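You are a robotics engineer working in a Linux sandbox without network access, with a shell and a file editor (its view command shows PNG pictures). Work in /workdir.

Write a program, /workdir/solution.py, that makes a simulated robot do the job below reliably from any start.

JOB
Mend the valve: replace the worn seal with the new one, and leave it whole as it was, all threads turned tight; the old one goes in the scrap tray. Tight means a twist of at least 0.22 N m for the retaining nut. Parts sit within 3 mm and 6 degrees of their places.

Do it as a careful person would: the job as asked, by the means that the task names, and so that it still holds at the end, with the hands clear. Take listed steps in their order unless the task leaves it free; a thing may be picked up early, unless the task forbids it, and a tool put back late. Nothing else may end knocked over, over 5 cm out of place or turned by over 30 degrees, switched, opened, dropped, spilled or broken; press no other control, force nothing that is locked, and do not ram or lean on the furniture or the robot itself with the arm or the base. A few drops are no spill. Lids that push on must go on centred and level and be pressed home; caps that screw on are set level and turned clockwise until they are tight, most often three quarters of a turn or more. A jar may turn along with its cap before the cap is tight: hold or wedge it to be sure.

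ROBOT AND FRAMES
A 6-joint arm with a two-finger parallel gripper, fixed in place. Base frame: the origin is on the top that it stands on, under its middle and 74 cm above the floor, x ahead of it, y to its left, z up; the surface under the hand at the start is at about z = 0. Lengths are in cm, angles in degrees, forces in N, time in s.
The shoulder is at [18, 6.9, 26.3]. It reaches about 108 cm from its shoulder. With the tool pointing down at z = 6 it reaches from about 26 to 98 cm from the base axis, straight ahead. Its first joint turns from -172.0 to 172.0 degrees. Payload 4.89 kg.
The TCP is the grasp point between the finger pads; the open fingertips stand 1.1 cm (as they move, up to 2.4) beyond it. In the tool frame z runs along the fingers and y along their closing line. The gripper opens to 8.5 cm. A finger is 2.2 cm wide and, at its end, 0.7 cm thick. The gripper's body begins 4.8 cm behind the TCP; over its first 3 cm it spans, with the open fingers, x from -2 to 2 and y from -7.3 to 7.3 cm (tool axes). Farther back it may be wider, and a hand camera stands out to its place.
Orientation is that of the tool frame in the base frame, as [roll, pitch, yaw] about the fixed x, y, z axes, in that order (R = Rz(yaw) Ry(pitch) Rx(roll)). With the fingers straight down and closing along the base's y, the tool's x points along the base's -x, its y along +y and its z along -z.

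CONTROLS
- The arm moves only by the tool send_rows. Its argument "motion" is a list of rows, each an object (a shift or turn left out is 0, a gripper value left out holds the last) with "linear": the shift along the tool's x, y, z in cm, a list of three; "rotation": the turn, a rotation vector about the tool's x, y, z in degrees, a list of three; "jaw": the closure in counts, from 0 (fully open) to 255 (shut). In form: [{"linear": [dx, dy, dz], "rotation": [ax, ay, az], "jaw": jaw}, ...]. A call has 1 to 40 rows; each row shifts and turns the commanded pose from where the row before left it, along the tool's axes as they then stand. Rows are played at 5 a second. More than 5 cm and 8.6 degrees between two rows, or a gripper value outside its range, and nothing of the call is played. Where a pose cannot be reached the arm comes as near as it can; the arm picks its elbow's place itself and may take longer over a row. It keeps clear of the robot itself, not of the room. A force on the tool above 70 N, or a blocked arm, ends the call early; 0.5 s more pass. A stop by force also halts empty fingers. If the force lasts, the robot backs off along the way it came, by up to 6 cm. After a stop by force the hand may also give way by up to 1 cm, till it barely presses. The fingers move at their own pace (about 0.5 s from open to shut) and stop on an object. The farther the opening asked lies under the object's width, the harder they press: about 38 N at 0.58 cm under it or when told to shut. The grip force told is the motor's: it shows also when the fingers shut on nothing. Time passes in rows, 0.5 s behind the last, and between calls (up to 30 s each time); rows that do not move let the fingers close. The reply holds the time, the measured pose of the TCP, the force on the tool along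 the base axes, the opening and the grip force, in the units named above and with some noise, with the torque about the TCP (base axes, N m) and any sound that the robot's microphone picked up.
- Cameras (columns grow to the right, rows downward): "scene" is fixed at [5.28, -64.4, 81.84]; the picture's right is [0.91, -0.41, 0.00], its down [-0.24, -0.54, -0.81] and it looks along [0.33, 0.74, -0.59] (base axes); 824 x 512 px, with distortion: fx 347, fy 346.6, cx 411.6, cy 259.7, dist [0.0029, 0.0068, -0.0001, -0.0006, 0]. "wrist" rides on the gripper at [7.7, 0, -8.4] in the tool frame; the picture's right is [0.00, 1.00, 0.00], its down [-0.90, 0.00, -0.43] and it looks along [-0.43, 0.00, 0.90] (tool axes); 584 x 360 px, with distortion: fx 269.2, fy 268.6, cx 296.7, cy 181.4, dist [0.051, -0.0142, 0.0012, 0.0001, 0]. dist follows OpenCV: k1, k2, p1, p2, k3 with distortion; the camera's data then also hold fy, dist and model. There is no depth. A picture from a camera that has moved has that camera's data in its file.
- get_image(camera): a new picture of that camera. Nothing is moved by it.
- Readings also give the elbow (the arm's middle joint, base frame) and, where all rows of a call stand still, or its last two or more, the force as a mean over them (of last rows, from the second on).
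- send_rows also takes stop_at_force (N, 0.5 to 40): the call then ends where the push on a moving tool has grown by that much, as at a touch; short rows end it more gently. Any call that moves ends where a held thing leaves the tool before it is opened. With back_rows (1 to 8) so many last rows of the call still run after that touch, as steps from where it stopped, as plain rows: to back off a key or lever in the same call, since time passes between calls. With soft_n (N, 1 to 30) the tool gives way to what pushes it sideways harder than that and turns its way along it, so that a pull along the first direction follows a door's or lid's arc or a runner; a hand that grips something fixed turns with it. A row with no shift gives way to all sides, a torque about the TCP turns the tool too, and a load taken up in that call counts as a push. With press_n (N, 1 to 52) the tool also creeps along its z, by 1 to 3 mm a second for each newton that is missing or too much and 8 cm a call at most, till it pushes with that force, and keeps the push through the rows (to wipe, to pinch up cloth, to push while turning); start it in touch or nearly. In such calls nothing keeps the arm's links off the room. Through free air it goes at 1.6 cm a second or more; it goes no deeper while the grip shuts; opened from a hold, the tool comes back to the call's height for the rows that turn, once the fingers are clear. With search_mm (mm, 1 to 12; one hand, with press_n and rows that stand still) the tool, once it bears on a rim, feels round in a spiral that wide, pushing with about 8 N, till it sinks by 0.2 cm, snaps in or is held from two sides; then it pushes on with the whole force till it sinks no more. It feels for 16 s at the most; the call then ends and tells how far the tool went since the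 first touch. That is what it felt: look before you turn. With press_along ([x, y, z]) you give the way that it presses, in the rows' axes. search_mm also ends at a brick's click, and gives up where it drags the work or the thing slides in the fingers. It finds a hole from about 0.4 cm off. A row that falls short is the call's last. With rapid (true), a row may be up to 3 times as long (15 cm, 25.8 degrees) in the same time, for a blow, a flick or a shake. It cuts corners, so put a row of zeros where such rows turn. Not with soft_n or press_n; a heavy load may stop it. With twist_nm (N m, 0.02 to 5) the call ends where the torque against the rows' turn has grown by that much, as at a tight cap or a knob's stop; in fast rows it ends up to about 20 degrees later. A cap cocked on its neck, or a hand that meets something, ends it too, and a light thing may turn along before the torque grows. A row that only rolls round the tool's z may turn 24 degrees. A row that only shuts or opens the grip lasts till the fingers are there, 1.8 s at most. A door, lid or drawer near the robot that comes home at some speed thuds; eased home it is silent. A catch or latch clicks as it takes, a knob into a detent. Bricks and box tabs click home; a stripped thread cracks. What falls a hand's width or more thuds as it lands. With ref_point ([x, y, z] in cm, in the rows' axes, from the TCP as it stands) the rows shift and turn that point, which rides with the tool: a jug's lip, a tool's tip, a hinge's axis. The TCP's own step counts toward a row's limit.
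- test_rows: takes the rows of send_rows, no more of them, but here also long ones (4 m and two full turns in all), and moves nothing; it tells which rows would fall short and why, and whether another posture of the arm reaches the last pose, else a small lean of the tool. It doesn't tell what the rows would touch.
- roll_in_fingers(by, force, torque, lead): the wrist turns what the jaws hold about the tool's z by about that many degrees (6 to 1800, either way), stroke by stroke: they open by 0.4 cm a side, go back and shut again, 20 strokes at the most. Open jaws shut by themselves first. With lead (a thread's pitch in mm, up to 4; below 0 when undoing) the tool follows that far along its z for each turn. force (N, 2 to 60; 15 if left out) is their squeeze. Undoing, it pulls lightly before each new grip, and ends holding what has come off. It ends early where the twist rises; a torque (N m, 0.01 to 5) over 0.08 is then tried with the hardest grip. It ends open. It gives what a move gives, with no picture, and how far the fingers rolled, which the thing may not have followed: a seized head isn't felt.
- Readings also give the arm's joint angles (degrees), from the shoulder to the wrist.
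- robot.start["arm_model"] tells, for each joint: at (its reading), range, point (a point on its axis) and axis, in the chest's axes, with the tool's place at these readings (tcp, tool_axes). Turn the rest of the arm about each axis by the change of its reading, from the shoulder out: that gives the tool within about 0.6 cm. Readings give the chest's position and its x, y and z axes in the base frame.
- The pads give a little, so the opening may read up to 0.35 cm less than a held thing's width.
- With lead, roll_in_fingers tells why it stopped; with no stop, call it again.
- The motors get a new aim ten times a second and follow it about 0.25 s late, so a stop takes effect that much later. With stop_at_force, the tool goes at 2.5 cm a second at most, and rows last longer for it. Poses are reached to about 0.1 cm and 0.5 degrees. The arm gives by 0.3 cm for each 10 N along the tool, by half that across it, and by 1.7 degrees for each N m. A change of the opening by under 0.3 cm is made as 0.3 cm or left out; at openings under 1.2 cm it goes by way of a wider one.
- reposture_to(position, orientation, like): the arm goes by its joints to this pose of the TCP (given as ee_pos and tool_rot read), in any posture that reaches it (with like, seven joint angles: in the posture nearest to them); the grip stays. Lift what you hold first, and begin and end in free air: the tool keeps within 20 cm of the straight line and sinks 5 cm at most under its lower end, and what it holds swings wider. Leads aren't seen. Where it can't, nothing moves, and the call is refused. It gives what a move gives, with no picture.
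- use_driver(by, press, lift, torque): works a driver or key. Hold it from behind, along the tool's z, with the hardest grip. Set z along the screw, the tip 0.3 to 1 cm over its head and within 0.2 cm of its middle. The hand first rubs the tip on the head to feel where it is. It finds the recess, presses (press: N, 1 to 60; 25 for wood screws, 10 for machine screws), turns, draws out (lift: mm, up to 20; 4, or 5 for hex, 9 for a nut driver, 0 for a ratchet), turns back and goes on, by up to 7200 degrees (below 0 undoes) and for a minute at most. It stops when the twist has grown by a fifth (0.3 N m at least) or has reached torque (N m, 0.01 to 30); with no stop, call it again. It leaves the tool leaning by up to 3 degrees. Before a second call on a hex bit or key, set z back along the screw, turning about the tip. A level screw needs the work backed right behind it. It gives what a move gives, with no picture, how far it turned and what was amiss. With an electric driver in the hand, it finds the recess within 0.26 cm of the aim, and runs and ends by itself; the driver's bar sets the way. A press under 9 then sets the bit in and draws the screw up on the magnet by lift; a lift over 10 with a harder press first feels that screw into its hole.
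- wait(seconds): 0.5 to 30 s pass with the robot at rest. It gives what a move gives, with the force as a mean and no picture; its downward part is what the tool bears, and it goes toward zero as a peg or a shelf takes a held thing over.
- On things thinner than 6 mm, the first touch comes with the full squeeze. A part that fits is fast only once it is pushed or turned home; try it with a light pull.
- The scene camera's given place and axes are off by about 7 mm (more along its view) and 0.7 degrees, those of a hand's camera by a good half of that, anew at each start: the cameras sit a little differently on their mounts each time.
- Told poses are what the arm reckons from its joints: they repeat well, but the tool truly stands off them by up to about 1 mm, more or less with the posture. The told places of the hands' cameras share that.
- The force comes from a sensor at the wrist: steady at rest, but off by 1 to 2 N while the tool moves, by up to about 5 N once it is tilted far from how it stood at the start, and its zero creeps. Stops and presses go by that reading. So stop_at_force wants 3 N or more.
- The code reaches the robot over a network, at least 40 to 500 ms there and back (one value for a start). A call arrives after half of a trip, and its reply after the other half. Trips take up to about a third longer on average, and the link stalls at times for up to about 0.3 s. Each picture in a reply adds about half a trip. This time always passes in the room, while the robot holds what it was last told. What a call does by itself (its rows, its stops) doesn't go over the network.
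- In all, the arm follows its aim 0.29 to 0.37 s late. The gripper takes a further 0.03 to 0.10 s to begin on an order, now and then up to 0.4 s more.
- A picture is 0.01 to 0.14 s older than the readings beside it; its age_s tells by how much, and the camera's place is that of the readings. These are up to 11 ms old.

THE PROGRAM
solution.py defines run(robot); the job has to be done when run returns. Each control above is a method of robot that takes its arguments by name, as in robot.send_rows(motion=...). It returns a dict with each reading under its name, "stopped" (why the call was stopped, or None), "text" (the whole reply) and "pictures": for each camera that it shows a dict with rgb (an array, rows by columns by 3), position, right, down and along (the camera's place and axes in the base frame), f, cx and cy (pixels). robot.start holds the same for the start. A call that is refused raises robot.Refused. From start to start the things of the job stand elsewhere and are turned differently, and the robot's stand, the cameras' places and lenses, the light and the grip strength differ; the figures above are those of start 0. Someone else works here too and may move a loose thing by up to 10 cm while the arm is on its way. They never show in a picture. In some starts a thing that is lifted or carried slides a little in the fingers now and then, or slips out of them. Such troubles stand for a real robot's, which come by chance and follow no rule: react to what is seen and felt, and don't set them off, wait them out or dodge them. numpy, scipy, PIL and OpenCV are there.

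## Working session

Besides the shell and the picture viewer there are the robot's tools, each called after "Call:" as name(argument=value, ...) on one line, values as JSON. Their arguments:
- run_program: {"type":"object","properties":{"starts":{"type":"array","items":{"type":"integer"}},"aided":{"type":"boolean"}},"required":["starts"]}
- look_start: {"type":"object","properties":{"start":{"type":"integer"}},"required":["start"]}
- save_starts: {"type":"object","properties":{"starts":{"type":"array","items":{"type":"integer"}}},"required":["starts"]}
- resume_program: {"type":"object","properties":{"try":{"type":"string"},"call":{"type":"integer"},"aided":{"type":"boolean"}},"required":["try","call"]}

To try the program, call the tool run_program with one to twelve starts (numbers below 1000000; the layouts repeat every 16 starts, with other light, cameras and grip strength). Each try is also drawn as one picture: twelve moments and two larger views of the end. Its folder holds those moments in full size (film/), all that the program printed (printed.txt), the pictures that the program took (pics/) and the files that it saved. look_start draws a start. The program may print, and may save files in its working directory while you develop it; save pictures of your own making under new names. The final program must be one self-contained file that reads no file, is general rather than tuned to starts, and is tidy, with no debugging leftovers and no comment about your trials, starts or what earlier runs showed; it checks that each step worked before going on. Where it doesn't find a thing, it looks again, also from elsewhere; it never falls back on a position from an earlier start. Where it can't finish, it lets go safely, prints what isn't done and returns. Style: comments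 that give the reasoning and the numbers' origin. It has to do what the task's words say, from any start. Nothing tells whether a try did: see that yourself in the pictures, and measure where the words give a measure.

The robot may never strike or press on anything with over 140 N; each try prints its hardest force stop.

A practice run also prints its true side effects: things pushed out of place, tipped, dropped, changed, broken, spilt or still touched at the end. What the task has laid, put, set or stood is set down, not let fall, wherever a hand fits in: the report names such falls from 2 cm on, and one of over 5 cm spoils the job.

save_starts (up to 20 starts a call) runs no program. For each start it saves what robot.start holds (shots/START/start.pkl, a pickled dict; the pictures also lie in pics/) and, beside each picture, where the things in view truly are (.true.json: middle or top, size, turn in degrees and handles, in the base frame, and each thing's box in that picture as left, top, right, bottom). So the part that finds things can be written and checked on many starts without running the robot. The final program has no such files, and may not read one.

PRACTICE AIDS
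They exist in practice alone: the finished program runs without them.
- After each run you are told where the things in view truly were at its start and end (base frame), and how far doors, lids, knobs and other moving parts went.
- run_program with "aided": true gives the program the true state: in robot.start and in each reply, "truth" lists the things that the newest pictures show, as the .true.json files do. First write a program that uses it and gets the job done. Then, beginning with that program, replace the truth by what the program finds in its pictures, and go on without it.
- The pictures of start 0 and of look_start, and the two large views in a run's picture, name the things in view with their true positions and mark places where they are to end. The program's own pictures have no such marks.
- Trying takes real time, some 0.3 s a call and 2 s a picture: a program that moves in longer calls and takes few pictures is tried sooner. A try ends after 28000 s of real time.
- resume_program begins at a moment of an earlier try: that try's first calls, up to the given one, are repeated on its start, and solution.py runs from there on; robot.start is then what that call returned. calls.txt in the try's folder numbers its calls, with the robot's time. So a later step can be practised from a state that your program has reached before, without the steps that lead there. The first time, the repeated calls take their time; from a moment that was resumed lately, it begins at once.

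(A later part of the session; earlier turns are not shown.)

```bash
        support, seen = fit([close], part.shape, pose, SLIDE, (8, 5, 3, 2))
        if support < part.support - 0.15 or apart(seen.origin, pose.origin) > 0.8:
            raise Mishap('it is no longer where it was seen')
        _, pose = fit([view, close], part.shape, seen, SLIDE, (3, 2))
        self.table.loose[part] = pose
        arm.jaws(opening)
        arm.go(part.grasp(pose.origin, yaw), 1.0, stop_at_force=6)
        self.grip(part, pose, firmly=part is not NEW_SEAL)
        if part is NEW_SEAL:
            # So light a grip tells nothing by its width.
            self.check_hold(part, arm.look())

    # ---- delivering

    def hover(self, part, place, without):
        """Carries the part to 9 cm over the place, higher than anything loose, and looks."""
        tilt = self.upright_tilt()
        yaw = self.choose_yaw(lambda yaw: self.tcp_for(place, yaw), tilt, part.width + 2, without)
        self.arm.travel(self.tcp_for(place + 9 * UP, yaw), yaw, tilt)
        view = self.arm.look()
        self.check_hold(part, view)
        return view

    def set_down(self, part, place, opening):
        """Lowers the part until the force tells that it stands, and only then lets go."""
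        arm = self.arm
        arm.follow([(self.tcp_for(place + 2.5 * UP, arm.yaw), arm.yaw, self.upright_tilt())], 1.0, stop_at_force=8)
        if not arm.shift(-3.3, 0.25, stop_at_force=4) or self.foot_height() > place[2] + 1.5:
            raise Mishap('it did not come to stand on the table')
        arm.jaws(opening)
        self.held = None
        self.table.loose[part] = upright(place)
        arm.shift(8, 2.0)

    def park(self, part):
        for _ in range(3):
            place = self.choose_parking(part)
            view = self.hover(part, place, part)
            if view.share('table', place + np.vstack([circle(1.5, 0), circle(3.5, 0)])) > 0.8:
                self.set_down(part, place, part.width + 2)
                return
            # Something has been moved there.
            self.table.take_in(view, set(self.table.loose) - {part, WORN_SEAL}, 14)
        raise GiveUp(f'there is no room for the {part.name}')

    def locate_tray(self):
        table = self.table
        for view in self.lookouts(table.valve if table.tray is None else table.tray):
            tray = spot_tray(view, table.valve, 55)
            if tray is not None:
                table.tray = tray
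                return view
        raise GiveUp('the scrap tray is nowhere to be seen')

    def scrap(self, part):
        table = self.table
        for _ in range(4):
            tray = None if table.tray is None else spot_tray(self.hover(part, table.tray, TRAY), table.tray, 12)
            if tray is not None and apart(tray, table.tray) < 1.5:
                table.tray = tray
                break
            self.locate_tray()
        else:
            raise Mishap('the scrap tray is not where it was seen')
        # Opened to 5 cm, the fingers stay inside the tray's rim.
        self.set_down(part, tray + TRAY_FLOOR * UP, 5.0)
        del table.loose[part]
        view = self.locate_tray()
        if view.share('black', grid(table.tray, 4, 0.4) + UP) < 0.1:
            raise Mishap('it is not in the tray')

    def put_on(self, part):
        arm, valve = self.arm, self.table.valve
        yaw = self.choose_yaw(lambda yaw: part.grasp(valve + part.seat * UP, yaw), part.tilt, part.width + 2, VALVE)
        arm.travel(self.tcp_for(valve + (STEM_TOP + 2) * UP, yaw), yaw, part.tilt)
        self.check_hold(part, arm.look())
        # A part that leans, or has slid toward the palm, would jam or bring the gripper's body against the stem.
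        room = apart(self.tcp_for(valve, yaw), valve) * np.sign((valve - self.tcp_for(valve, yaw)) @ heading(yaw))
        if abs(self.upright_tilt() - part.tilt) > 4 or abs(room - part.back) > 0.6:
            raise Mishap('it has slid in the fingers')
        arm.follow([(self.tcp_for(valve + (STEM_TOP + 0.8) * UP, yaw), yaw, self.upright_tilt())], 0.5, stop_at_force=6)
        {NEW_SEAL: self.slide_on_seal, NUT: self.start_nut, BUTTON: self.snap_on_button}.get(part, self.slide_on)(part)
        arm.jaws(part.width + 2)
        self.held = None
        self.table.loose.pop(part, None)
        self.missing.add(part)
        arm.go(arm.at + 3 * UP - (5 * heading(yaw) if part.tilt else 0), 1.5)
        if part is not NUT:
            self.check_seated(part)

    def check_seated(self, part):
        height = self.height_on_stem(part)
        if height is None or abs(height - part.seat) > 0.25:
            raise Mishap('it does not sit in its place')
        self.on_stem.add(part)
        self.missing.discard(part)

    def lower_to(self, height, step, force):
        """Lowers the held part until its foot is at that height or the force has grown. Returns where the foot is."""
        self.arm.shift(height - self.foot_height(), step, stop_at_force=force)
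        return self.foot_height()

    def slide_on(self, part):
        if self.lower_to(part.seat - 0.8, 0.4, 8) > part.seat + 0.8:
            raise Mishap('it does not go down the stem')

    def slide_on_seal(self, part):
        arm = self.arm
        if self.lower_to(THREAD_TOP + 0.9, 0.2, 5) > THREAD_TOP + 1.4:
            raise Mishap('it does not go over the pin')
        # The cone opens the bore; once the stem is in the hub, the hub can be gripped hard without squashing.
        arm.shift(THREAD_TOP - 1.6 - self.foot_height(), 0.2)
        arm.jaws(SHUT)
        # It drags all the way down. On its seat the force grows beyond that drag.
        arm.shift(part.seat + 1.5 - self.foot_height(), 0.6)
        if not arm.shift(-3.0, 0.2, stop_at_force=14):
            raise Mishap('it slid in the fingers before it reached its seat')

    def start_nut(self, part):
        # The thread takes the nut about 1.2 cm over its seat.
        if self.lower_to(part.seat, 0.2, 5) > THREAD_TOP - 0.5:
            raise Mishap('it does not go down to its thread')

    def tighten_nut(self):
        arm = self.arm
        for _ in range(3):
            height = self.height_on_stem(NUT)
            if height is None:
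                raise GiveUp('the retaining nut is not on the stem')
            grasp = NUT.grasp(self.table.valve + height * UP, 0)
            arm.travel(level(grasp) + 25.5 * UP, arm.bearing(grasp), 0)
            arm.go(grasp, 1.0, stop_at_force=8)
            for _ in range(6):
                if arm.roll(by=1800, force=20, lead=2, torque=0.3):
                    break
            twist = self.twist_home()
            height = self.height_on_stem(NUT)
            if twist > 0.75 * TIGHT and height is not None and abs(height - NUT.seat) < 0.25:
                self.on_stem.add(NUT)
                self.missing.discard(NUT)
                return
        raise GiveUp('the retaining nut does not get tight on its seat')

    def twist_home(self):
        """Turns the nut clockwise, a degree at a time, until it resists with TIGHT. Returns the twist reached."""
        arm = self.arm
        grasp = NUT.grasp(self.table.valve + NUT.seat * UP, 0)
        arm.follow([(grasp, arm.bearing(grasp), 0)], 0.5)
        zero = arm.reply['ft_torque'][2]
        arm.jaws(SHUT)
        for _ in range(30):
            twist = arm.reply['ft_torque'][2] - zero
            if twist > TIGHT:
                break
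            arm.play([{'rotation': [0, 0, 1.0 if twist > 0.1 else 2.0]}, REST])
        arm.jaws(NUT.width + 2)
        return twist

    def snap_on_button(self, part):
        arm = self.arm
        zero = arm.force
        if self.lower_to(part.seat - 1.0, 0.1, 4) > part.seat + 0.7:
            # It stands on the pin's end: feel round for the socket.
            arm.play([REST] * 5, press_n=10, search_mm=4)
            if self.foot_height() > part.seat + 0.7:
                raise Mishap('its socket does not find the pin')
        # The arm gives, so each 0.2 cm adds about 5 N. Beyond 30 N the fingers slide on the chrome.
        for _ in range(8):
            arm.shift(-0.2, 0.3)
            snapped = 'heard' in arm.reply['text']
            if snapped or arm.force - zero > 28:
                break
        arm.shift(0.03 * (arm.force - zero), 0.5)
        if not snapped:
            self.press_button()

    def press_button(self):
        """Presses on the button's top with the shut fingertips, harder than any push fit needs (45 N)."""
        arm = self.arm
        arm.jaws(BUTTON.width + 2)
        self.held = None
        self.missing.add(BUTTON)
        arm.go(self.table.valve + (STACK.height + finger_reach(SHUT) + 1.5) * UP)
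        arm.jaws(SHUT)
        zero = arm.force
        arm.shift(-2.5, 0.2, stop_at_force=5)
        for _ in range(14):
            arm.shift(-0.2, 0.3)
            if 'heard' in arm.reply['text'] or arm.force - zero > 48:
                break
        arm.shift(4, 1.0)

    def withdraw(self):
        arm = self.arm
        arm.shift(max(TRAVEL_HEIGHT + 10 - arm.at[2], 0), 2.0)


def run(robot):
    job = Job(robot)
    steps = list(job.steps())
    for done, (name, step) in enumerate(steps):
        try:
            step()
        except (GiveUp, Mishap, robot.Refused) as reason:
            print(f'Stopped: {reason}. Not done: ' + '; '.join(name for name, _ in steps[done:]) + '.')
            break
    else:
        print('The valve is whole on its new seal, the nut is tight, and the worn seal lies in the scrap tray.')
    job.withdraw()
E
cat > dev.py <<'E'


# ================= development wrapper
import json as _json, time as _time, traceback as _tb, builtins as _b
_L=open('log.txt','w',buffering=1); _T={}; _M=[]; _S={'n':0,'job':None}
def _log(*a): _b.print(*a,file=_L)
def print(*a): _b.print(*a); _log('PRINT',*a)
def _r(x,n=2): return np.round(np.array(x,float),n).tolist()
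class _Proxy:
    def __init__(s,r): s.r=r; s.start=r.start; s.Refused=r.Refused; s.note(r.start)
    def note(s,r):
        for t in r.get('truth',[]):
            if 'centre' in t: _T[t['name']]=t
            elif t['name']=='valve scrap': _T['tray']={'centre':t['top'],'tilt':0,'yaw':t['yaw']}
    def __getattr__(s,k):
        def f(**kw):
            r=getattr(s.r,k)(**kw); s.note(r); _S['n']+=1; who=[x.name for x in _tb.extract_stack()[:-1] if x.name not in('f','g','play','follow','<lambda>','<genexpr>')][-2:]
            if k=='test_rows':
                if 'every row' not in r['text']: _log(_S['n'],'test',r['text'][:110])
            elif k=='get_image':
                j=_S['job']; a=j.arm
                _M.append(dict(cam=kw['camera'],who=who,call=_S['n'],w=a.opening,ee=a.reply['ee_pos'],rot=a.reply['tool_rot'],truth=r.get('truth',[]),mount=a.camera.mount.tolist(),tint=a.camera.tint.tolist(),valve=None if j.table is None else j.table.valve.tolist(),part=_S.get('part'),held=None if j.held is None else [j.held.origin.tolist(),j.held.axes.tolist()]))
                _json.dump(_M,open('meta.json','w')); _log(_S['n'],'look',who)
            else:
                ex=[l[:60] for l in r['text'].split('\n') if l.startswith(('heard','out of','fingers r'))]; h=''
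                t=_T.get(_S.get('part'))
                if t and _S['job'].held is not None: h=(_r(np.array(t['centre'])-r['ee_pos'],1),t['tilt'])
                _log(_S['n'],'/'.join(who),r['clock'],r['ee_pos'],'F',_r(r.get('mean force',r['contact_force']),1),'Tz',r['ft_torque'][2],'w',r['grip_width'],h,ex or '',(r['stopped'] or '')[:50])
            return r
        return f
def _hook(cls,name,after=None,before=None):
    old=getattr(cls,name)
    def g(s,*a,**k):
        if before: before(s,*a)
        r=old(s,*a,**k)
        if after: after(s,r,*a)
        return r
    setattr(cls,name,g)
def _err(part,pose):
    t=_T.get(part.name)
    return t and (_r(pose.outward(part.shape.height/2*UP)-t['centre']),'lean',_r(np.degrees(np.arccos(np.clip(pose.axes[2,2],-1,1))),0),t['tilt'])
def _b4(s,part,d): _S['part']=part.name; _log('=====',part.name,d.__name__)
_hook(Job,'bring',before=_b4)
_hook(Job,'survey',lambda s,r:_log('## valve',_r(s.table.valve),_T.get('piston',{}).get('centre'),'mount',_r(s.arm.camera.mount),'tray',s.table.tray,_T.get('tray'),[_err(p,q) for p,q in s.table.loose.items()]))
_hook(Job,'locate',lambda s,r,p:_log('## locate',p.name,_r(r[0].origin),_err(p,r[0])))
_hook(Job,'grip',before=lambda s,p,q:_log('## grip',p.name,_err(p,q)))
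_hook(Job,'check_hold',lambda s,r,p,v:_log('## hold',p.name,_err(p,s.arm.tool.carries(s.held))))
_hook(Job,'height_on_stem',lambda s,r,p:_log('## height',p.name,r and round(r,2),_T.get(p.name,{}).get('foot_top_z')))
_hook(Job,'choose_yaw',lambda s,r,tcp,*a:_log('## yaw',round(r-s.arm.bearing(tcp(0))),'crowd',round(s.table.crowding(*s.arm.balls(tcp(r),r,a[0],a[1]),a[2]),1)))
_hook(Job,'choose_parking',lambda s,r,p:_log('## park',_r(r-s.table.valve,0)))
_hook(Job,'twist_home',lambda s,r:_log('## twist',r))
_hook(Job,'__init__',lambda s,r,*a:_S.update(job=s))
_run=run
def run(robot):
    t=_time.process_time()
    try: _run(_Proxy(robot))
    except Exception: _log(_tb.format_exc()); raise
    finally: _log('cpu',_time.process_time()-t)
E
cat > mk.sh <<'E'
cat main.py dev.py > solution.py; python3 -m pyflakes main.py 2>/dev/null; python3 -c "import ast;ast.parse(open('solution.py').read())"
E
sh mk.sh
```

```text
(no output)
```

Call:
run_program(starts=[4], aided=true)

```text
start 4: the program ran to its end; ended at 953 s after 275 calls; force stops 0; side effects: none; picture: runs/017_start4/film.png
truly, at the start (base frame, cm): new seal middle [62.9, 2.4, 0.8], turned -66.0 degrees; piston middle [50.0, -3.2, 9.2], turned 0.0 degrees; float middle [50.0, -3.2, 13.6], turned 0.0 degrees; retaining nut middle [50.0, -3.2, 16.7], turned 0.0 degrees; flush button middle [50.0, -3.2, 20.0], turned 0.0 degrees; worn seal middle [50.0, -3.2, 5.8], turned 0.0 degrees; valve scrap top [75.2, -15.3, 0.4], turned -7.0 degrees
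truly, at the end (base frame, cm): new seal middle [50.0, -3.2, 5.8], turned -114.0 degrees; piston middle [50.0, -3.3, 9.2], turned 10.0 degrees; float middle [50.0, -3.3, 13.6], turned 0.0 degrees; retaining nut middle [50.0, -3.2, 16.7], turned 1.0 degrees; flush button middle [50.0, -3.2, 20.0], turned 0.0 degrees; worn seal middle [75.3, -15.1, 1.2], turned 76.0 degrees; valve scrap top [75.2, -15.3, 0.4], turned -7.0 degrees
The valve is whole on its new seal, the nut is tight, and the worn seal lies in the scrap tray.
```

```bash
cd /workdir; d=$(ls -d runs/* | tail -1); grep -E "^(##|==|PRINT|cpu|Trace|  File|[A-Za-z]*Error)| test " $d/log.txt | cut -c1-220
```

```text
## yaw 55 crowd 17.3
## valve [49.98, -3.2, 0.0] [50.0, -3.2, 9.2] mount [0.24, 0.12, 0.78, 0.09, -0.04, 0.21] tray [ 73.34326761 -13.58631581   0.        ] {'centre': [75.2, -15.3, 0.4], 'tilt': 0, 'yaw': -7.0} [([-0.01, 0.05, 0.0], 'lean',
===== flush button park
## yaw 15 crowd 8.3
## grip flush button ([-0.02, -0.0, 0.05], 'lean', 0.0, 0)
## hold flush button ([0.01, 0.0, 0.06], 'lean', 0.0, 0)
## park [6.0, -20.0, 0.0]
## yaw -5 crowd 1.0
## hold flush button ([0.0, -0.04, 0.1], 'lean', 0.0, 0)
===== retaining nut park
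## yaw -5 crowd 6.7
## grip retaining nut ([-0.02, -0.0, 0.03], 'lean', 0.0, 0)
## hold retaining nut ([-0.06, 0.01, 0.06], 'lean', 1.0, 0)
## park [-12.0, -16.0, 0.0]
## yaw -5 crowd 1.7
## hold retaining nut ([0.02, 0.0, 0.07], 'lean', 0.0, 1)
===== float park
## yaw 65 crowd 6.3
## grip float ([-0.02, -0.0, 0.0], 'lean', 0.0, 0)
## hold float ([0.02, 0.13, 0.1], 'lean', 1.0, 0)
## park [32.0, 12.0, 0.0]
## yaw 65 crowd 0.0
## hold float ([0.01, 0.04, 0.08], 'lean', 0.0, 1)
===== piston park
## yaw 85 crowd 6.7
## grip piston ([-0.02, -0.0, 0.0], 'lean', 0.0, 0)
## hold piston ([0.01, 0.03, -0.06], 'lean', 0.0, 1)
## park [-18.0, 30.0, 0.0]
## yaw 65 crowd 5.7
## hold piston ([-0.03, -0.02, -0.06], 'lean', 0.0, 0)
===== worn seal scrap
## yaw 55 crowd 13.3
## grip worn seal ([-0.02, -0.0, 0.0], 'lean', 0.0, 0)
## hold worn seal ([-0.07, -0.04, 0.19], 'lean', 0.0, 1)
## yaw -75 crowd 11.3
## hold worn seal ([-0.04, -0.01, 0.19], 'lean', 0.0, 1)
## yaw 135 crowd 13.3
## hold worn seal ([0.03, -0.01, 0.2], 'lean', 0.0, 1)
===== new seal put_on
## locate new seal [62.89, 2.42, 0.0] ([-0.01, 0.02, 0.0], 'lean', 0.0, 0)
## yaw 95 crowd 3.8
## grip new seal ([0.01, 0.03, 0.0], 'lean', 0.0, 0)
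## hold new seal ([0.04, 0.03, 0.0], 'lean', 0.0, 0)
## yaw 55 crowd 13.3
## hold new seal ([-0.05, -0.05, -0.01], 'lean', 1.0, 1)
## yaw 55 crowd 17.0
## height new seal 5.03 [5.0, 6.6]
===== piston put_on
## locate piston [31.97, 26.71, 0.0] ([-0.03, 0.01, 0.0], 'lean', 0.0, 0)
## yaw 55 crowd 5.7
## grip piston ([-0.01, 0.04, 0.0], 'lean', 0.0, 0)
## yaw 85 crowd 6.7
## hold piston ([-0.04, 0.03, 0.03], 'lean', 0.0, 0)
## yaw 55 crowd 17.0
## height piston 6.57 [6.6, 11.8]
===== float put_on
## locate float [81.92, 8.66, 0.0] ([-0.08, 0.06, 0.0], 'lean', 0.0, 0)
## yaw 65 crowd 0.0
## grip float ([-0.05, 0.06, 0.0], 'lean', 0.0, 0)
## yaw 65 crowd 6.3
## hold float ([0.02, 0.05, -0.05], 'lean', 0.0, 0)
## yaw 55 crowd 17.0
## height float 11.77 [11.8, 15.4]
===== retaining nut put_on
## locate retaining nut [38.03, -19.18, 0.0] ([0.03, 0.02, -0.07], 'lean', 0.0, 0)
## yaw -5 crowd 1.3
## grip retaining nut ([0.03, -0.05, -0.07], 'lean', 0.0, 0)
## yaw -5 crowd 6.7
## hold retaining nut ([0.02, -0.04, 0.0], 'lean', 0.0, 0)
## yaw 55 crowd 17.0
## height retaining nut 16.5 [16.4, 19.1]
## twist 0.68
## yaw 55 crowd 17.0
## height retaining nut 15.44 [15.4, 18.1]
===== flush button put_on
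## locate flush button [55.92, -23.26, 0.0] ([-0.08, -0.06, -0.05], 'lean', 0.0, 0)
## yaw -5 crowd 1.3
## grip flush button ([-0.03, -0.06, -0.05], 'lean', 0.0, 0)
## yaw 15 crowd 8.3
## hold flush button ([-0.02, 0.02, 0.05], 'lean', 0.0, 0)
## yaw 55 crowd 17.0
## height flush button 18.77 [18.8, 21.3]
PRINT The valve is whole on its new seal, the nut is tight, and the worn seal lies in the scrap tray.
cpu 8.793165062
```

```bash
cd /workdir && wc -l main.py dev.py && sed -n 1,520p main.py
```

```text
 1176 main.py
   58 dev.py
 1234 total
"""Replaces the worn seal of a flush valve.

The valve is a stem on a bolted plate. From below it carries the seal, the piston, the float, the retaining nut
and the flush button. The robot takes these off from the top, parks them on bare table, lays the worn seal in the
scrap tray and builds the valve up again on the new seal.

All things are found by laying their outlines on the edges in the wrist camera's pictures. Lengths are in cm,
angles in degrees, forces in N; the table is at z = 0.
"""
from dataclasses import dataclass

import cv2
import numpy as np
from scipy.ndimage import map_coordinates
from scipy.spatial.transform import Rotation


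class Mishap(Exception):
    """A step went wrong in a way that a fresh attempt may mend."""


class GiveUp(Exception):
    """The job cannot go on."""


# ---------------------------------------------------------------- geometry

UP = np.array([0.0, 0.0, 1.0])


def heading(degrees):
    """Level unit vector(s) at that angle from the base's x axis."""
    a = np.radians(degrees)
    return np.stack([np.cos(a), np.sin(a), np.zeros_like(a)], -1)


def azimuth(vector):
    return np.degrees(np.arctan2(vector[1], vector[0]))


def wrap(degrees):
    return (degrees + 180) % 360 - 180


def level(points):
    return np.asarray(points, float) * [1, 1, 0]


def apart(a, b):
    """Level distance."""
    return np.linalg.norm(level(a - b), axis=-1)


def circle(radius, z, count=16):
    return radius * heading(np.arange(count) * 360.0 / count) + z * UP


def grid(middle, half, step):
    """Points of a level square, as a list."""
    line = np.arange(-half, half + step / 2, step)
    x, y = np.meshgrid(line, line)
    return level(middle) + np.stack([x.ravel(), y.ravel(), np.zeros(x.size)], -1)


def turn(vector):
    """Rotation matrix of a rotation vector."""
    return Rotation.from_rotvec(vector, degrees=True).as_matrix()


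def tool_axes(yaw, tilt):
    """The fingers close level, and point down but for a tilt toward `yaw`; the camera is on the side behind."""
    return turn(yaw * UP) @ np.diag([-1.0, 1.0, -1.0]) @ turn([0, -tilt, 0])


@dataclass
class Pose:
    """A frame: its origin and its axes as columns. A part's origin is the middle of its foot."""
    origin: np.ndarray
    axes: np.ndarray

    def outward(self, points):
        return self.origin + points @ self.axes.T

    def inward(self, points):
        return (points - self.origin) @ np.linalg.inv(self.axes).T

    def carries(self, other):
        return Pose(self.outward(other.origin), self.axes @ other.axes)

    def sees(self, other):
        return Pose(self.inward(other.origin), np.linalg.inv(self.axes) @ other.axes)


def upright(origin, yaw=0.0):
    return Pose(np.array(origin, float), turn(yaw * UP))


# ---------------------------------------------------------------- shapes

class Turned:
    """A solid of revolution. Its profile lists (radius, height) from the bore at its foot outward, up and in."""

    def __init__(self, *profile):
        self.profile = np.array(profile, float)
        self.radius, self.height = self.profile.max(0)

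    def radius_at(self, z):
        radii, heights = self.profile[1:-1].T
        return np.interp(z, heights, radii, left=0, right=0)

    def wall_points(self):
        """Points in the wall: seen from any side, they fall inside the outline."""
        return np.vstack([circle(0.5 * (self.radius_at(z) + 1.2), z, 12) for z in np.array([0.2, 0.6, 0.9]) * self.height])

    def hides(self, points, eye):
        """Which points have the solid between them and the eye."""
        rays = eye - points
        rays /= np.linalg.norm(rays, axis=1, keepdims=True)
        probes = points[:, None] + np.geomspace(0.3, 25, 24)[:, None] * rays[:, None]
        return (np.hypot(probes[..., 0], probes[..., 1]) < self.radius_at(probes[..., 2]) - 0.06).any(1)

    def edges(self, eye):
        """Points and tangents of the outline as the eye sees it, and of the rims of the bore."""
        angles = np.arange(0, 360, 7.5)
        out, along = heading(angles), heading(angles + 90)
        corners = self.profile
        faces = np.roll(corners, -1, 0) - corners
        normals = faces[:, ::-1] * [1, -1]
        facing = normals[:, :1] * (out @ eye - corners[:, :1]) + normals[:, 1:] * (eye[2] - corners[:, 1:]) > 0
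        points, tangents = [], []
        for i, (r, z) in enumerate(corners):
            # A rim is outline where one of its two faces is turned to the eye and the other away.
            seen = facing[0] if i == 0 else facing[i - 1] if i == len(corners) - 1 else facing[i] != facing[i - 1]
            points.append((r * out + z * UP)[seen])
            tangents.append(along[seen])
            # A wall is outline where its normal is square to the line of sight.
            if faces[i, 1] > 0.35:
                cosine = (r - normals[i, 1] * (eye[2] - z) / normals[i, 0]) / max(np.hypot(*eye[:2]), 1e-6)
                for side in (-1, 1) if abs(cosine) < 1 else ():
                    limb = heading(azimuth(eye) + side * np.degrees(np.arccos(cosine)))
                    wall = faces[i, 0] * limb + faces[i, 1] * UP
                    count = int(np.ceil(np.linalg.norm(wall) / 0.35))
                    points.append(r * limb + z * UP + (np.arange(count)[:, None] + 0.5) / count * wall)
                    tangents.append(np.tile(wall, (count, 1)))
        points, tangents = np.vstack(points), np.vstack(tangents)
        seen = ~self.hides(points, eye)
        return points[seen], tangents[seen]


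class Square:
    """The straight stretches of a level square rim, and the solid that stands in its middle, if any."""

    def __init__(self, half, z, core=None):
        self.core = core
        stretch = np.linspace(-0.75, 0.75, 16)[:, None] * half
        sides = (0, 90, 180, 270)
        self.points = np.vstack([half * heading(side) + stretch * heading(side + 90) + z * UP for side in sides])
        self.tangents = np.repeat([heading(side + 90) for side in sides], len(stretch), 0)

    def edges(self, eye):
        if self.core is None:
            return self.points, self.tangents
        seen = ~self.core.hides(self.points, eye)
        points, tangents = self.core.edges(eye)
        return np.vstack([self.points[seen], points]), np.vstack([self.tangents[seen], tangents])


@dataclass(eq=False)
class Part:
    name: str
    shape: Turned
    colour: str
    seat: float    # height of its foot in the whole valve
    width: float   # where the fingers take it
    tilt: float    # of the hand that takes it
    rise: float    # of the TCP over its foot
    back: float    # of the TCP behind its axis
    support: float = 0.62   # the least share of its outline that has to show

    def grasp(self, foot, yaw):
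        """The TCP's place for taking the part where it stands upright."""
        return foot + self.rise * UP - self.back * heading(yaw)


# The sizes are the parts' own, measured in pictures. Button and nut sit at the top of the stem and are taken from
# above. The others are taken with the hand tilted by 45 degrees and a little behind the axis: so the stem passes
# the gripper's body by 1.3 cm, and the camera stays off the table. A seal is taken by its hub, above the flange.
SEAL = Turned((1.12, 0), (2.85, 0.03), (2.86, 0.42), (1.77, 0.42), (1.77, 1.6), (1.12, 1.6))
WORN_SEAL = Part('worn seal', SEAL, 'black', 5.0, 3.6, 45, 3.0, 0.83, 0.5)
NEW_SEAL = Part('new seal', SEAL, 'red', 5.0, 3.6, 45, 3.0, 0.83, 0.55)
PISTON = Part('piston', Turned((1.14, 0), (2.9, 0), (2.9, 0.5), (2.72, 0.5), (2.7, 4.3), (2.1, 5.2), (1.14, 5.2)),
              'plain', 6.6, 5.4, 45, 3.4, 0.4)
FLOAT = Part('float', Turned((1.14, 0), (2.6, 0), (2.9, 0.3), (2.9, 3.2), (2.5, 3.6), (1.14, 3.6)),
             'blue', 11.8, 5.8, 45, 2.4, 0.4)
NUT = Part('retaining nut', Turned((1.15, 0), (2.38, 0), (2.4, 1.5), (1.6, 2.66), (1.15, 2.66)),
           'plain', 15.4, 4.8, 0, 2.5, 0)
BUTTON = Part('flush button', Turned((0.6, 0), (1.6, 0), (1.9, 0.9), (2.17, 1.05), (2.2, 2.0), (1.9, 2.5), (1.88, 2.5)),
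              'plain', 18.8, 4.4, 0, 2.9, 0, 0.52)

# The whole valve over its plate: gasket, seat and piston, float, nut, stem, button.
STACK = Turned((0.1, 0.8), (4.36, 0.8), (4.36, 0.9), (2.7, 0.9), (2.7, 11.85), (2.9, 12.2), (2.9, 15.0), (2.4, 15.4),
               (2.4, 17.1), (1.6, 18.15), (1.1, 18.15), (1.1, 18.8), (1.6, 18.8), (1.9, 19.7), (2.2, 20.0),
               (2.2, 20.9), (1.87, 21.3), (1.85, 21.3))
VALVE = Square(7.02, 0.68, STACK)
TRAY = Square(5.5, 2.2)
TRAY_FLOOR = 0.4
STEM_TOP = 20.05    # the end of the pin that takes the button
THREAD_TOP = 18.0   # from here up the stem narrows to that pin, which leads a bore on from 0.5 cm off

# ---------------------------------------------------------------- pictures

# `red` and `blue` are the logarithms of R/G and B/G less those of the table, which takes out the camera's colour
# cast and all shading; `light` is the logarithm of the brightness over that of the surroundings. In (red, blue),
# grey things are near (-0.1, 0.2), the float (-0.6, 0.55), the new seal (0.8, 0) and the tray (0.27, -0.45).
COLOURS = {
    'table': lambda red, blue, light: (np.hypot(red, blue) < 0.09) & (light > -0.7),
    'grey': lambda red, blue, light: (blue - 0.5 * red > 0.12) & (blue - red < 0.6) & (red < 0.1),
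    'blue': lambda red, blue, light: (blue - red > 0.7) & (red < -0.25),
    'red': lambda red, blue, light: (red > 0.4) & (blue > -0.25),
    'orange': lambda red, blue, light: (red > 0.12) & (blue < -0.18),
    'black': lambda red, blue, light: (light < -0.5) & (np.hypot(red, blue) < 0.4),
    # White, grey or chrome, which mirrors whatever is over it: anything but table or a strong colour.
    'plain': lambda red, blue, light: ((np.hypot(red, blue) > 0.09) | (abs(light) > 0.35)) & (abs(blue - red) < 0.6),
}

# The wrist camera in the tool's frame, as the robot's description gives it.
WRIST_CAMERA = Pose(np.array([7.7, 0, -8.4]), np.array([[0, 1, 0], [-0.904, 0, -0.427], [-0.427, 0, 0.904]]).T)


def finger_reach(opening):
    """How far the fingertips stand beyond the TCP: they swing forward as they close."""
    return np.interp(opening, [0, 3.6, 5.8, 8.5], [2.4, 2.27, 1.9, 1.1])


class Camera:
    """What is learnt about a camera: how it sits off its told pose (cm, degrees), and the table's tint in it."""

    def __init__(self):
        self.mount = np.zeros(6)
        self.tint = np.array([0.06, -0.19])


class View:
    """One picture. Given the gripper's opening, it is the wrist camera's, and the fingers are masked out."""

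    def __init__(self, picture, camera, opening=None):
        self.camera = camera
        u, _, vt = np.linalg.svd(np.array([picture[key] for key in ('right', 'down', 'along')], float).T)
        self.told = Pose(np.array(picture['position'], float), u @ vt)
        self.focal = np.array([picture['f'], picture.get('fy', picture['f'])])
        self.centre = np.array([picture['cx'], picture['cy']])
        self.dist = picture.get('dist', [0] * 5)

        rgb = cv2.GaussianBlur(np.asarray(picture['rgb'], np.float32), (0, 0), 0.8)
        r, g, b = cv2.split(rgb)
        # Brightness counts less than colour, so that shadows make weak edges.
        self.contrast = np.dstack([0.2 * (r + g + b), r - g, b - g])
        r, g, b = cv2.split(np.log(cv2.GaussianBlur(rgb, (0, 0), 0.8) + 6))
        self.tint = np.dstack([r - g, b - g])
        light = (r + g + b) / 3
        self.light = light - cv2.medianBlur((light * 40).astype(np.uint8), 75) / np.float32(40)
        self.unmasked = np.ones(light.shape, np.uint8)
        if opening is not None:
            self.mask_fingers(opening)

    def mask_fingers(self, opening):
        tip, half = finger_reach(opening), opening / 2
        pad = [(x, half + y, z) for x in (-1.25, 1.25) for y in (-0.15, 1.0) for z in (tip + 0.2, tip - 4)]
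        link = [(x, half + y, z) for x in (-2, 2) for y, z in ((0.4, tip - 3.5), (1.8, tip - 2), (-0.5, -5), (5, -5.5))]
        for corners in (pad, link):
            for side in (1, -1):
                pixels, _ = self.project(self.told.outward(WRIST_CAMERA.inward(np.array(corners) * [1, side, 1])))
                cv2.fillConvexPoly(self.unmasked, cv2.convexHull(pixels.round().astype(np.int32)), 0)

    def eye(self, mount=None):
        mount = self.camera.mount if mount is None else mount
        return self.told.carries(Pose(mount[:3], turn(mount[3:])))

    def project(self, points, mount=None):
        """The points' pixels (OpenCV's lens model), and which of them are in sight."""
        own = self.eye(mount).inward(points)
        x, y = (np.clip(own[..., k] / np.maximum(own[..., 2], 0.1), -1.6, 1.6) for k in (0, 1))
        k1, k2, p1, p2, k3 = self.dist
        rr = x * x + y * y
        scale = 1 + rr * (k1 + rr * (k2 + rr * k3))
        pixels = self.centre + self.focal * np.stack([x * scale + 2 * p1 * x * y + p2 * (rr + 2 * x * x),
                                                      y * scale + 2 * p2 * x * y + p1 * (rr + 2 * y * y)], -1)
        inside = (own[..., 2] > 1) & (pixels > 3).all(-1) & (pixels < np.array(self.light.shape[::-1]) - 4).all(-1)
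        return pixels, inside & (self.pick(self.unmasked, pixels) > 0)

    @staticmethod
    def pick(image, pixels):
        columns = np.clip(pixels[..., 0].round().astype(int), 0, image.shape[1] - 1)
        rows = np.clip(pixels[..., 1].round().astype(int), 0, image.shape[0] - 1)
        return image[rows, columns]

    def shows(self, colour, points, table=None):
        """Which points show the colour, and which are in sight at all."""
        pixels, seen = self.project(points)
        tint = self.pick(self.tint, pixels) - (self.camera.tint if table is None else table)
        return COLOURS[colour](tint[..., 0], tint[..., 1], self.pick(self.light, pixels)) & seen, seen

    def share(self, colour, points, table=None):
        """The share of each set of points that shows the colour; less, if much of the set is out of sight."""
        matches, seen = self.shows(colour, points, table)
        return matches.sum(-1) / np.maximum(seen.sum(-1), 0.6 * seen.shape[-1])

    def tint_at(self, points):
        return np.median(self.pick(self.tint, self.project(points)[0]), axis=-2)

    def outline(self, shape, pose):
        """The shape's edge points in its own frame, their pixels, the normals there, and which are in sight."""
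        points, tangents = shape.edges(pose.inward(self.eye().origin))
        pixels, seen = self.project(pose.outward(points))
        along = self.project(pose.outward(points + 0.01 * tangents))[0] - pixels
        along /= np.maximum(np.linalg.norm(along, axis=1, keepdims=True), 1e-9)
        return points, pixels, along[:, ::-1] * [1, -1], seen

    def best_shift(self, shape, pose, shifts):
        """Of the shifts of the pose, the one with the sharpest outline: that sharpness (0 to 1) and the new pose."""
        points, _, normals, _ = self.outline(shape, pose)
        pixels, seen = self.project(pose.outward(points) + shifts[:, None])
        change = self.pick(self.contrast, pixels + 1.5 * normals) - self.pick(self.contrast, pixels - 1.5 * normals)
        sharp = np.minimum(np.linalg.norm(change, axis=-1) / 20, 1) * seen
        sharp = sharp.sum(1) / np.maximum(seen.sum(1), 0.6 * len(points))
        return sharp.max(), Pose(pose.origin + shifts[sharp.argmax()], pose.axes)

    def find_edges(self, pixels, normals, reach):
        """Looks across each expected edge, `reach` pixels to either side, for a sharp and near change of colour.

        Returns its strength (0 for none, up to 1) and its pixel. Grain makes changes of up to 4 levels.
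        """
        steps = np.arange(-reach - 1.5, reach + 1.51, 0.5)
        line = pixels[:, None] + steps[:, None] * normals[:, None]
        band = line[:, :, None] + np.array([[-1], [0], [1]]) * (normals[:, ::-1] * [1, -1])[:, None, None]
        colours = np.stack([map_coordinates(channel, [band[..., 1], band[..., 0]], order=1, mode='nearest').mean(2)
                            for channel in np.moveaxis(self.contrast, -1, 0)], -1)
        change = np.linalg.norm(colours[:, 4:] - colours[:, :-4], axis=-1)
        before, here, after, steps = change[:, :-2], change[:, 1:-1], change[:, 2:], steps[3:-3]
        peak = (here > before) & (here >= after) & (here > 4) & (self.pick(self.unmasked, line[:, 3:-3]) > 0)
        merit = peak * np.minimum(here, 30) * np.exp(-0.7 * (steps / reach) ** 2)
        best = np.arange(len(pixels)), merit.argmax(1)
        before, here, after = before[best], here[best], after[best]
        offsets = steps[best[1]] + 0.25 * (after - before) / np.maximum(2 * here - before - after, 1e-6)
        return peak[best] * np.minimum(here / 15, 1), pixels + offsets[:, None] * normals


def freedom(shift=(0, 0, 0), rotation=(0, 0, 0), mount=(0,) * 6):
    """One way in which a fit may change things, as large as that change is likely to be."""
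    return np.concatenate([shift, rotation, mount]).astype(float)


SLIDE = [freedom(shift=(1, 0, 0)), freedom(shift=(0, 1, 0))]
SWIVEL = [freedom(rotation=10 * UP)]
MOUNT = [freedom(mount=0.3 * unit) for unit in np.eye(6)]   # about 0.3 cm and 0.3 degrees, by the description


def fit(views, shape, start, freedoms, reaches, pivot=0.0):
    """Lays the shape's outline on the edges in the views, in rounds of shrinking reach (pixels).

    The shape turns about the point at height `pivot` on its axis. With MOUNT among the freedoms, the camera's mount
    is corrected too. Returns the support, the share of the outline that lies on a clear edge, and the pose.
    """
    camera, freedoms = views[0].camera, np.array(freedoms)
    first_mount, amounts = camera.mount, np.zeros(len(freedoms))

    def state(amounts):
        change = amounts @ freedoms
        axes = turn(change[3:6]) @ start.axes
        return Pose(start.origin + change[:3] + pivot * (start.axes - axes)[:, 2], axes), first_mount + change[6:]

    def misses(amounts, matches):
        pose, mount = state(amounts)
        return np.concatenate([((view.project(pose.outward(points), mount)[0] - pixels) * normals).sum(1)
                               for view, points, pixels, normals in matches])

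    for reach in reaches:
        pose, camera.mount = state(amounts)
        matches, strengths, in_sight = [], [], 0
        for view in views:
            points, pixels, normals, seen = view.outline(shape, pose)
            strength, pixels = view.find_edges(pixels, normals, reach)
            found = seen & (strength > 0)
            matches.append((view, points[found], pixels[found], normals[found]))
            strengths.append(strength[found])
            in_sight += seen.sum()
        miss = misses(amounts, matches)
        slopes = np.stack([misses(amounts + 0.01 * unit, matches) - miss for unit in np.eye(len(amounts))], 1) / 0.01
        step = np.zeros(len(amounts))
        for _ in range(6):
            # Cauchy weights keep stray edges out; neighbouring points err alike, so four of them count as one.
            weighted = 0.25 * slopes.T / (1 + ((miss + slopes @ step) / max(0.6, reach / 4)) ** 2)
            step = -np.linalg.solve(weighted @ slopes + np.eye(len(amounts)), weighted @ miss + amounts)
        amounts = amounts + step
    pose, camera.mount = state(amounts)
    return np.concatenate(strengths) @ np.exp(-0.5 * misses(amounts, matches) ** 2) / max(in_sight, 30), pose


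def best_of(results):
    return max(results, key=lambda result: result[0], default=(0, None))


def peaks(places, scores, count, floor, spacing):
    """The best scores over the floor with their places, no two of them closer than the spacing."""
    scores, found = np.array(scores, float), []
    while len(found) < count and len(scores) and scores.max() > floor:
        found.append((scores.max(), places[scores.argmax()]))
        scores[apart(places, found[-1][1]) < spacing] = -np.inf
    return found


def blobs(view, colour, places, inner, outer, count):
    """Places where the inner points show the colour and the outer ones do not."""
    places = places[view.shows(colour, places + inner[0])[0] | view.shows(colour, places + inner[len(inner) // 2])[0]]
    scores = view.share(colour, places[:, None] + inner) - view.share(colour, places[:, None] + outer)
    return [place for _, place in peaks(places, scores, count, 0.15, 0.7 * np.hypot(*outer[0, :2]))]


ROUND_PLATE = circle(11, 0, 24)   # just outside the corners of the valve's plate


def valve_guesses(view, middle, half):
    """Places where a blue ring stands over a grey plate on evenly tinted ground, with their scores."""
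    places = grid(middle, half, 0.7)
    blue = view.share('blue', places[:, None] + circle(2.6, FLOAT.seat + 2.4, 12))
    places, blue = places[blue > 0.2, None], blue[blue > 0.2]
    if not len(places):
        return []
    table = view.tint_at(places + ROUND_PLATE)[:, None]
    scores = blue * view.share('grey', places + circle(6, 0.7), table) * view.share('table', places + ROUND_PLATE, table)
    return peaks(places[:, 0], scores, 3, 0.1, 6)


def fit_square(view, shape, place):
    return best_of(fit([view], shape, upright(place, yaw), SLIDE + SWIVEL, (10, 6, 4, 2)) for yaw in range(0, 90, 15))


def spot_tray(view, middle, half):
    """The middle of the scrap tray, or None. The leaflet's prints and wooden things have no such rim."""
    inner = np.vstack([circle(2.5, 1), circle(4.5, 1)])
    support, pose = best_of(fit_square(view, TRAY, place)
                            for place in blobs(view, 'orange', grid(middle, half, 0.7), inner, circle(9, 1), 2))
    if support > 0.45 and view.share('orange', pose.origin + circle(4.3, 1)) > 0.6:
        return pose.origin
    return None


def spot_part(view, part, places):
    """The support and pose of the best match for the part at the places on the table."""
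    shape, results = part.shape, []
    inner = np.vstack([circle(1.6, 0.7 * shape.height, 12), circle(2.2, 0.6 * shape.height, 12)])
    for place in blobs(view, part.colour, places, inner, circle(4.5, 0.5 * shape.height), 6):
        _, start = view.best_shift(shape, upright(place), grid(0 * UP, 1.4, 0.2))
        support, pose = fit([view], shape, start, SLIDE, (4, 2.5, 2))
        if view.share(part.colour, pose.outward(shape.wall_points())) > 0.55:
            results.append((support, pose))
    return best_of(results)


# ---------------------------------------------------------------- the arm

TRAVEL_HEIGHT = 28   # the fingers, and what they hold, pass 3 cm over the whole valve
SHUT = 0.0           # an opening that gives the hardest grip
REST = {'linear': [0, 0, 0]}


class Arm:
    """Moves in terms of the TCP's place, the hand's yaw and its tilt, always from the pose last measured."""

    def __init__(self, robot):
        self.robot = robot
        self.reply = robot.start
        self.first_joint = level(robot.start['arm_model']['point'][0])
        self.camera = Camera()

    @property
    def tool(self):
        axes = Rotation.from_euler('xyz', self.reply['tool_rot'], degrees=True).as_matrix()
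        return Pose(np.array(self.reply['ee_pos'], float), axes)

    @property
    def at(self):
        return self.tool.origin

    @property
    def yaw(self):
        # The last joint turns less than half a turn either way from the arm's own bearing.
        bearing = self.bearing(self.at)
        return bearing + wrap(azimuth(self.tool.axes[:, 1]) - 90 - bearing)

    @property
    def tilt(self):
        along = self.tool.axes[:, 2]
        return np.degrees(np.arctan2(along @ heading(self.yaw), -along[2]))

    @property
    def opening(self):
        return self.reply['grip_width']

    @property
    def force(self):
        """The upward force on the tool."""
        return self.reply.get('mean force', self.reply['contact_force'])[2]

    def bearing(self, place):
        return azimuth(place - self.first_joint)

    def radius(self, place):
        return apart(place, self.first_joint)

    def polar(self, radius, bearing, z):
        return self.first_joint + radius * heading(bearing) + z * UP

    def rows(self, way, step, angle):
        """Rows through the (place, yaw, tilt) of the way. They swing round the first joint, clear of the robot."""
        pose, rows = self.tool, []
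        last = np.array([self.radius(self.at), self.bearing(self.at), self.at[2], self.yaw, self.tilt])
        for place, yaw, tilt in way:
            goal = np.array([self.radius(place), self.bearing(place), place[2], yaw, tilt])
            change = goal - last
```

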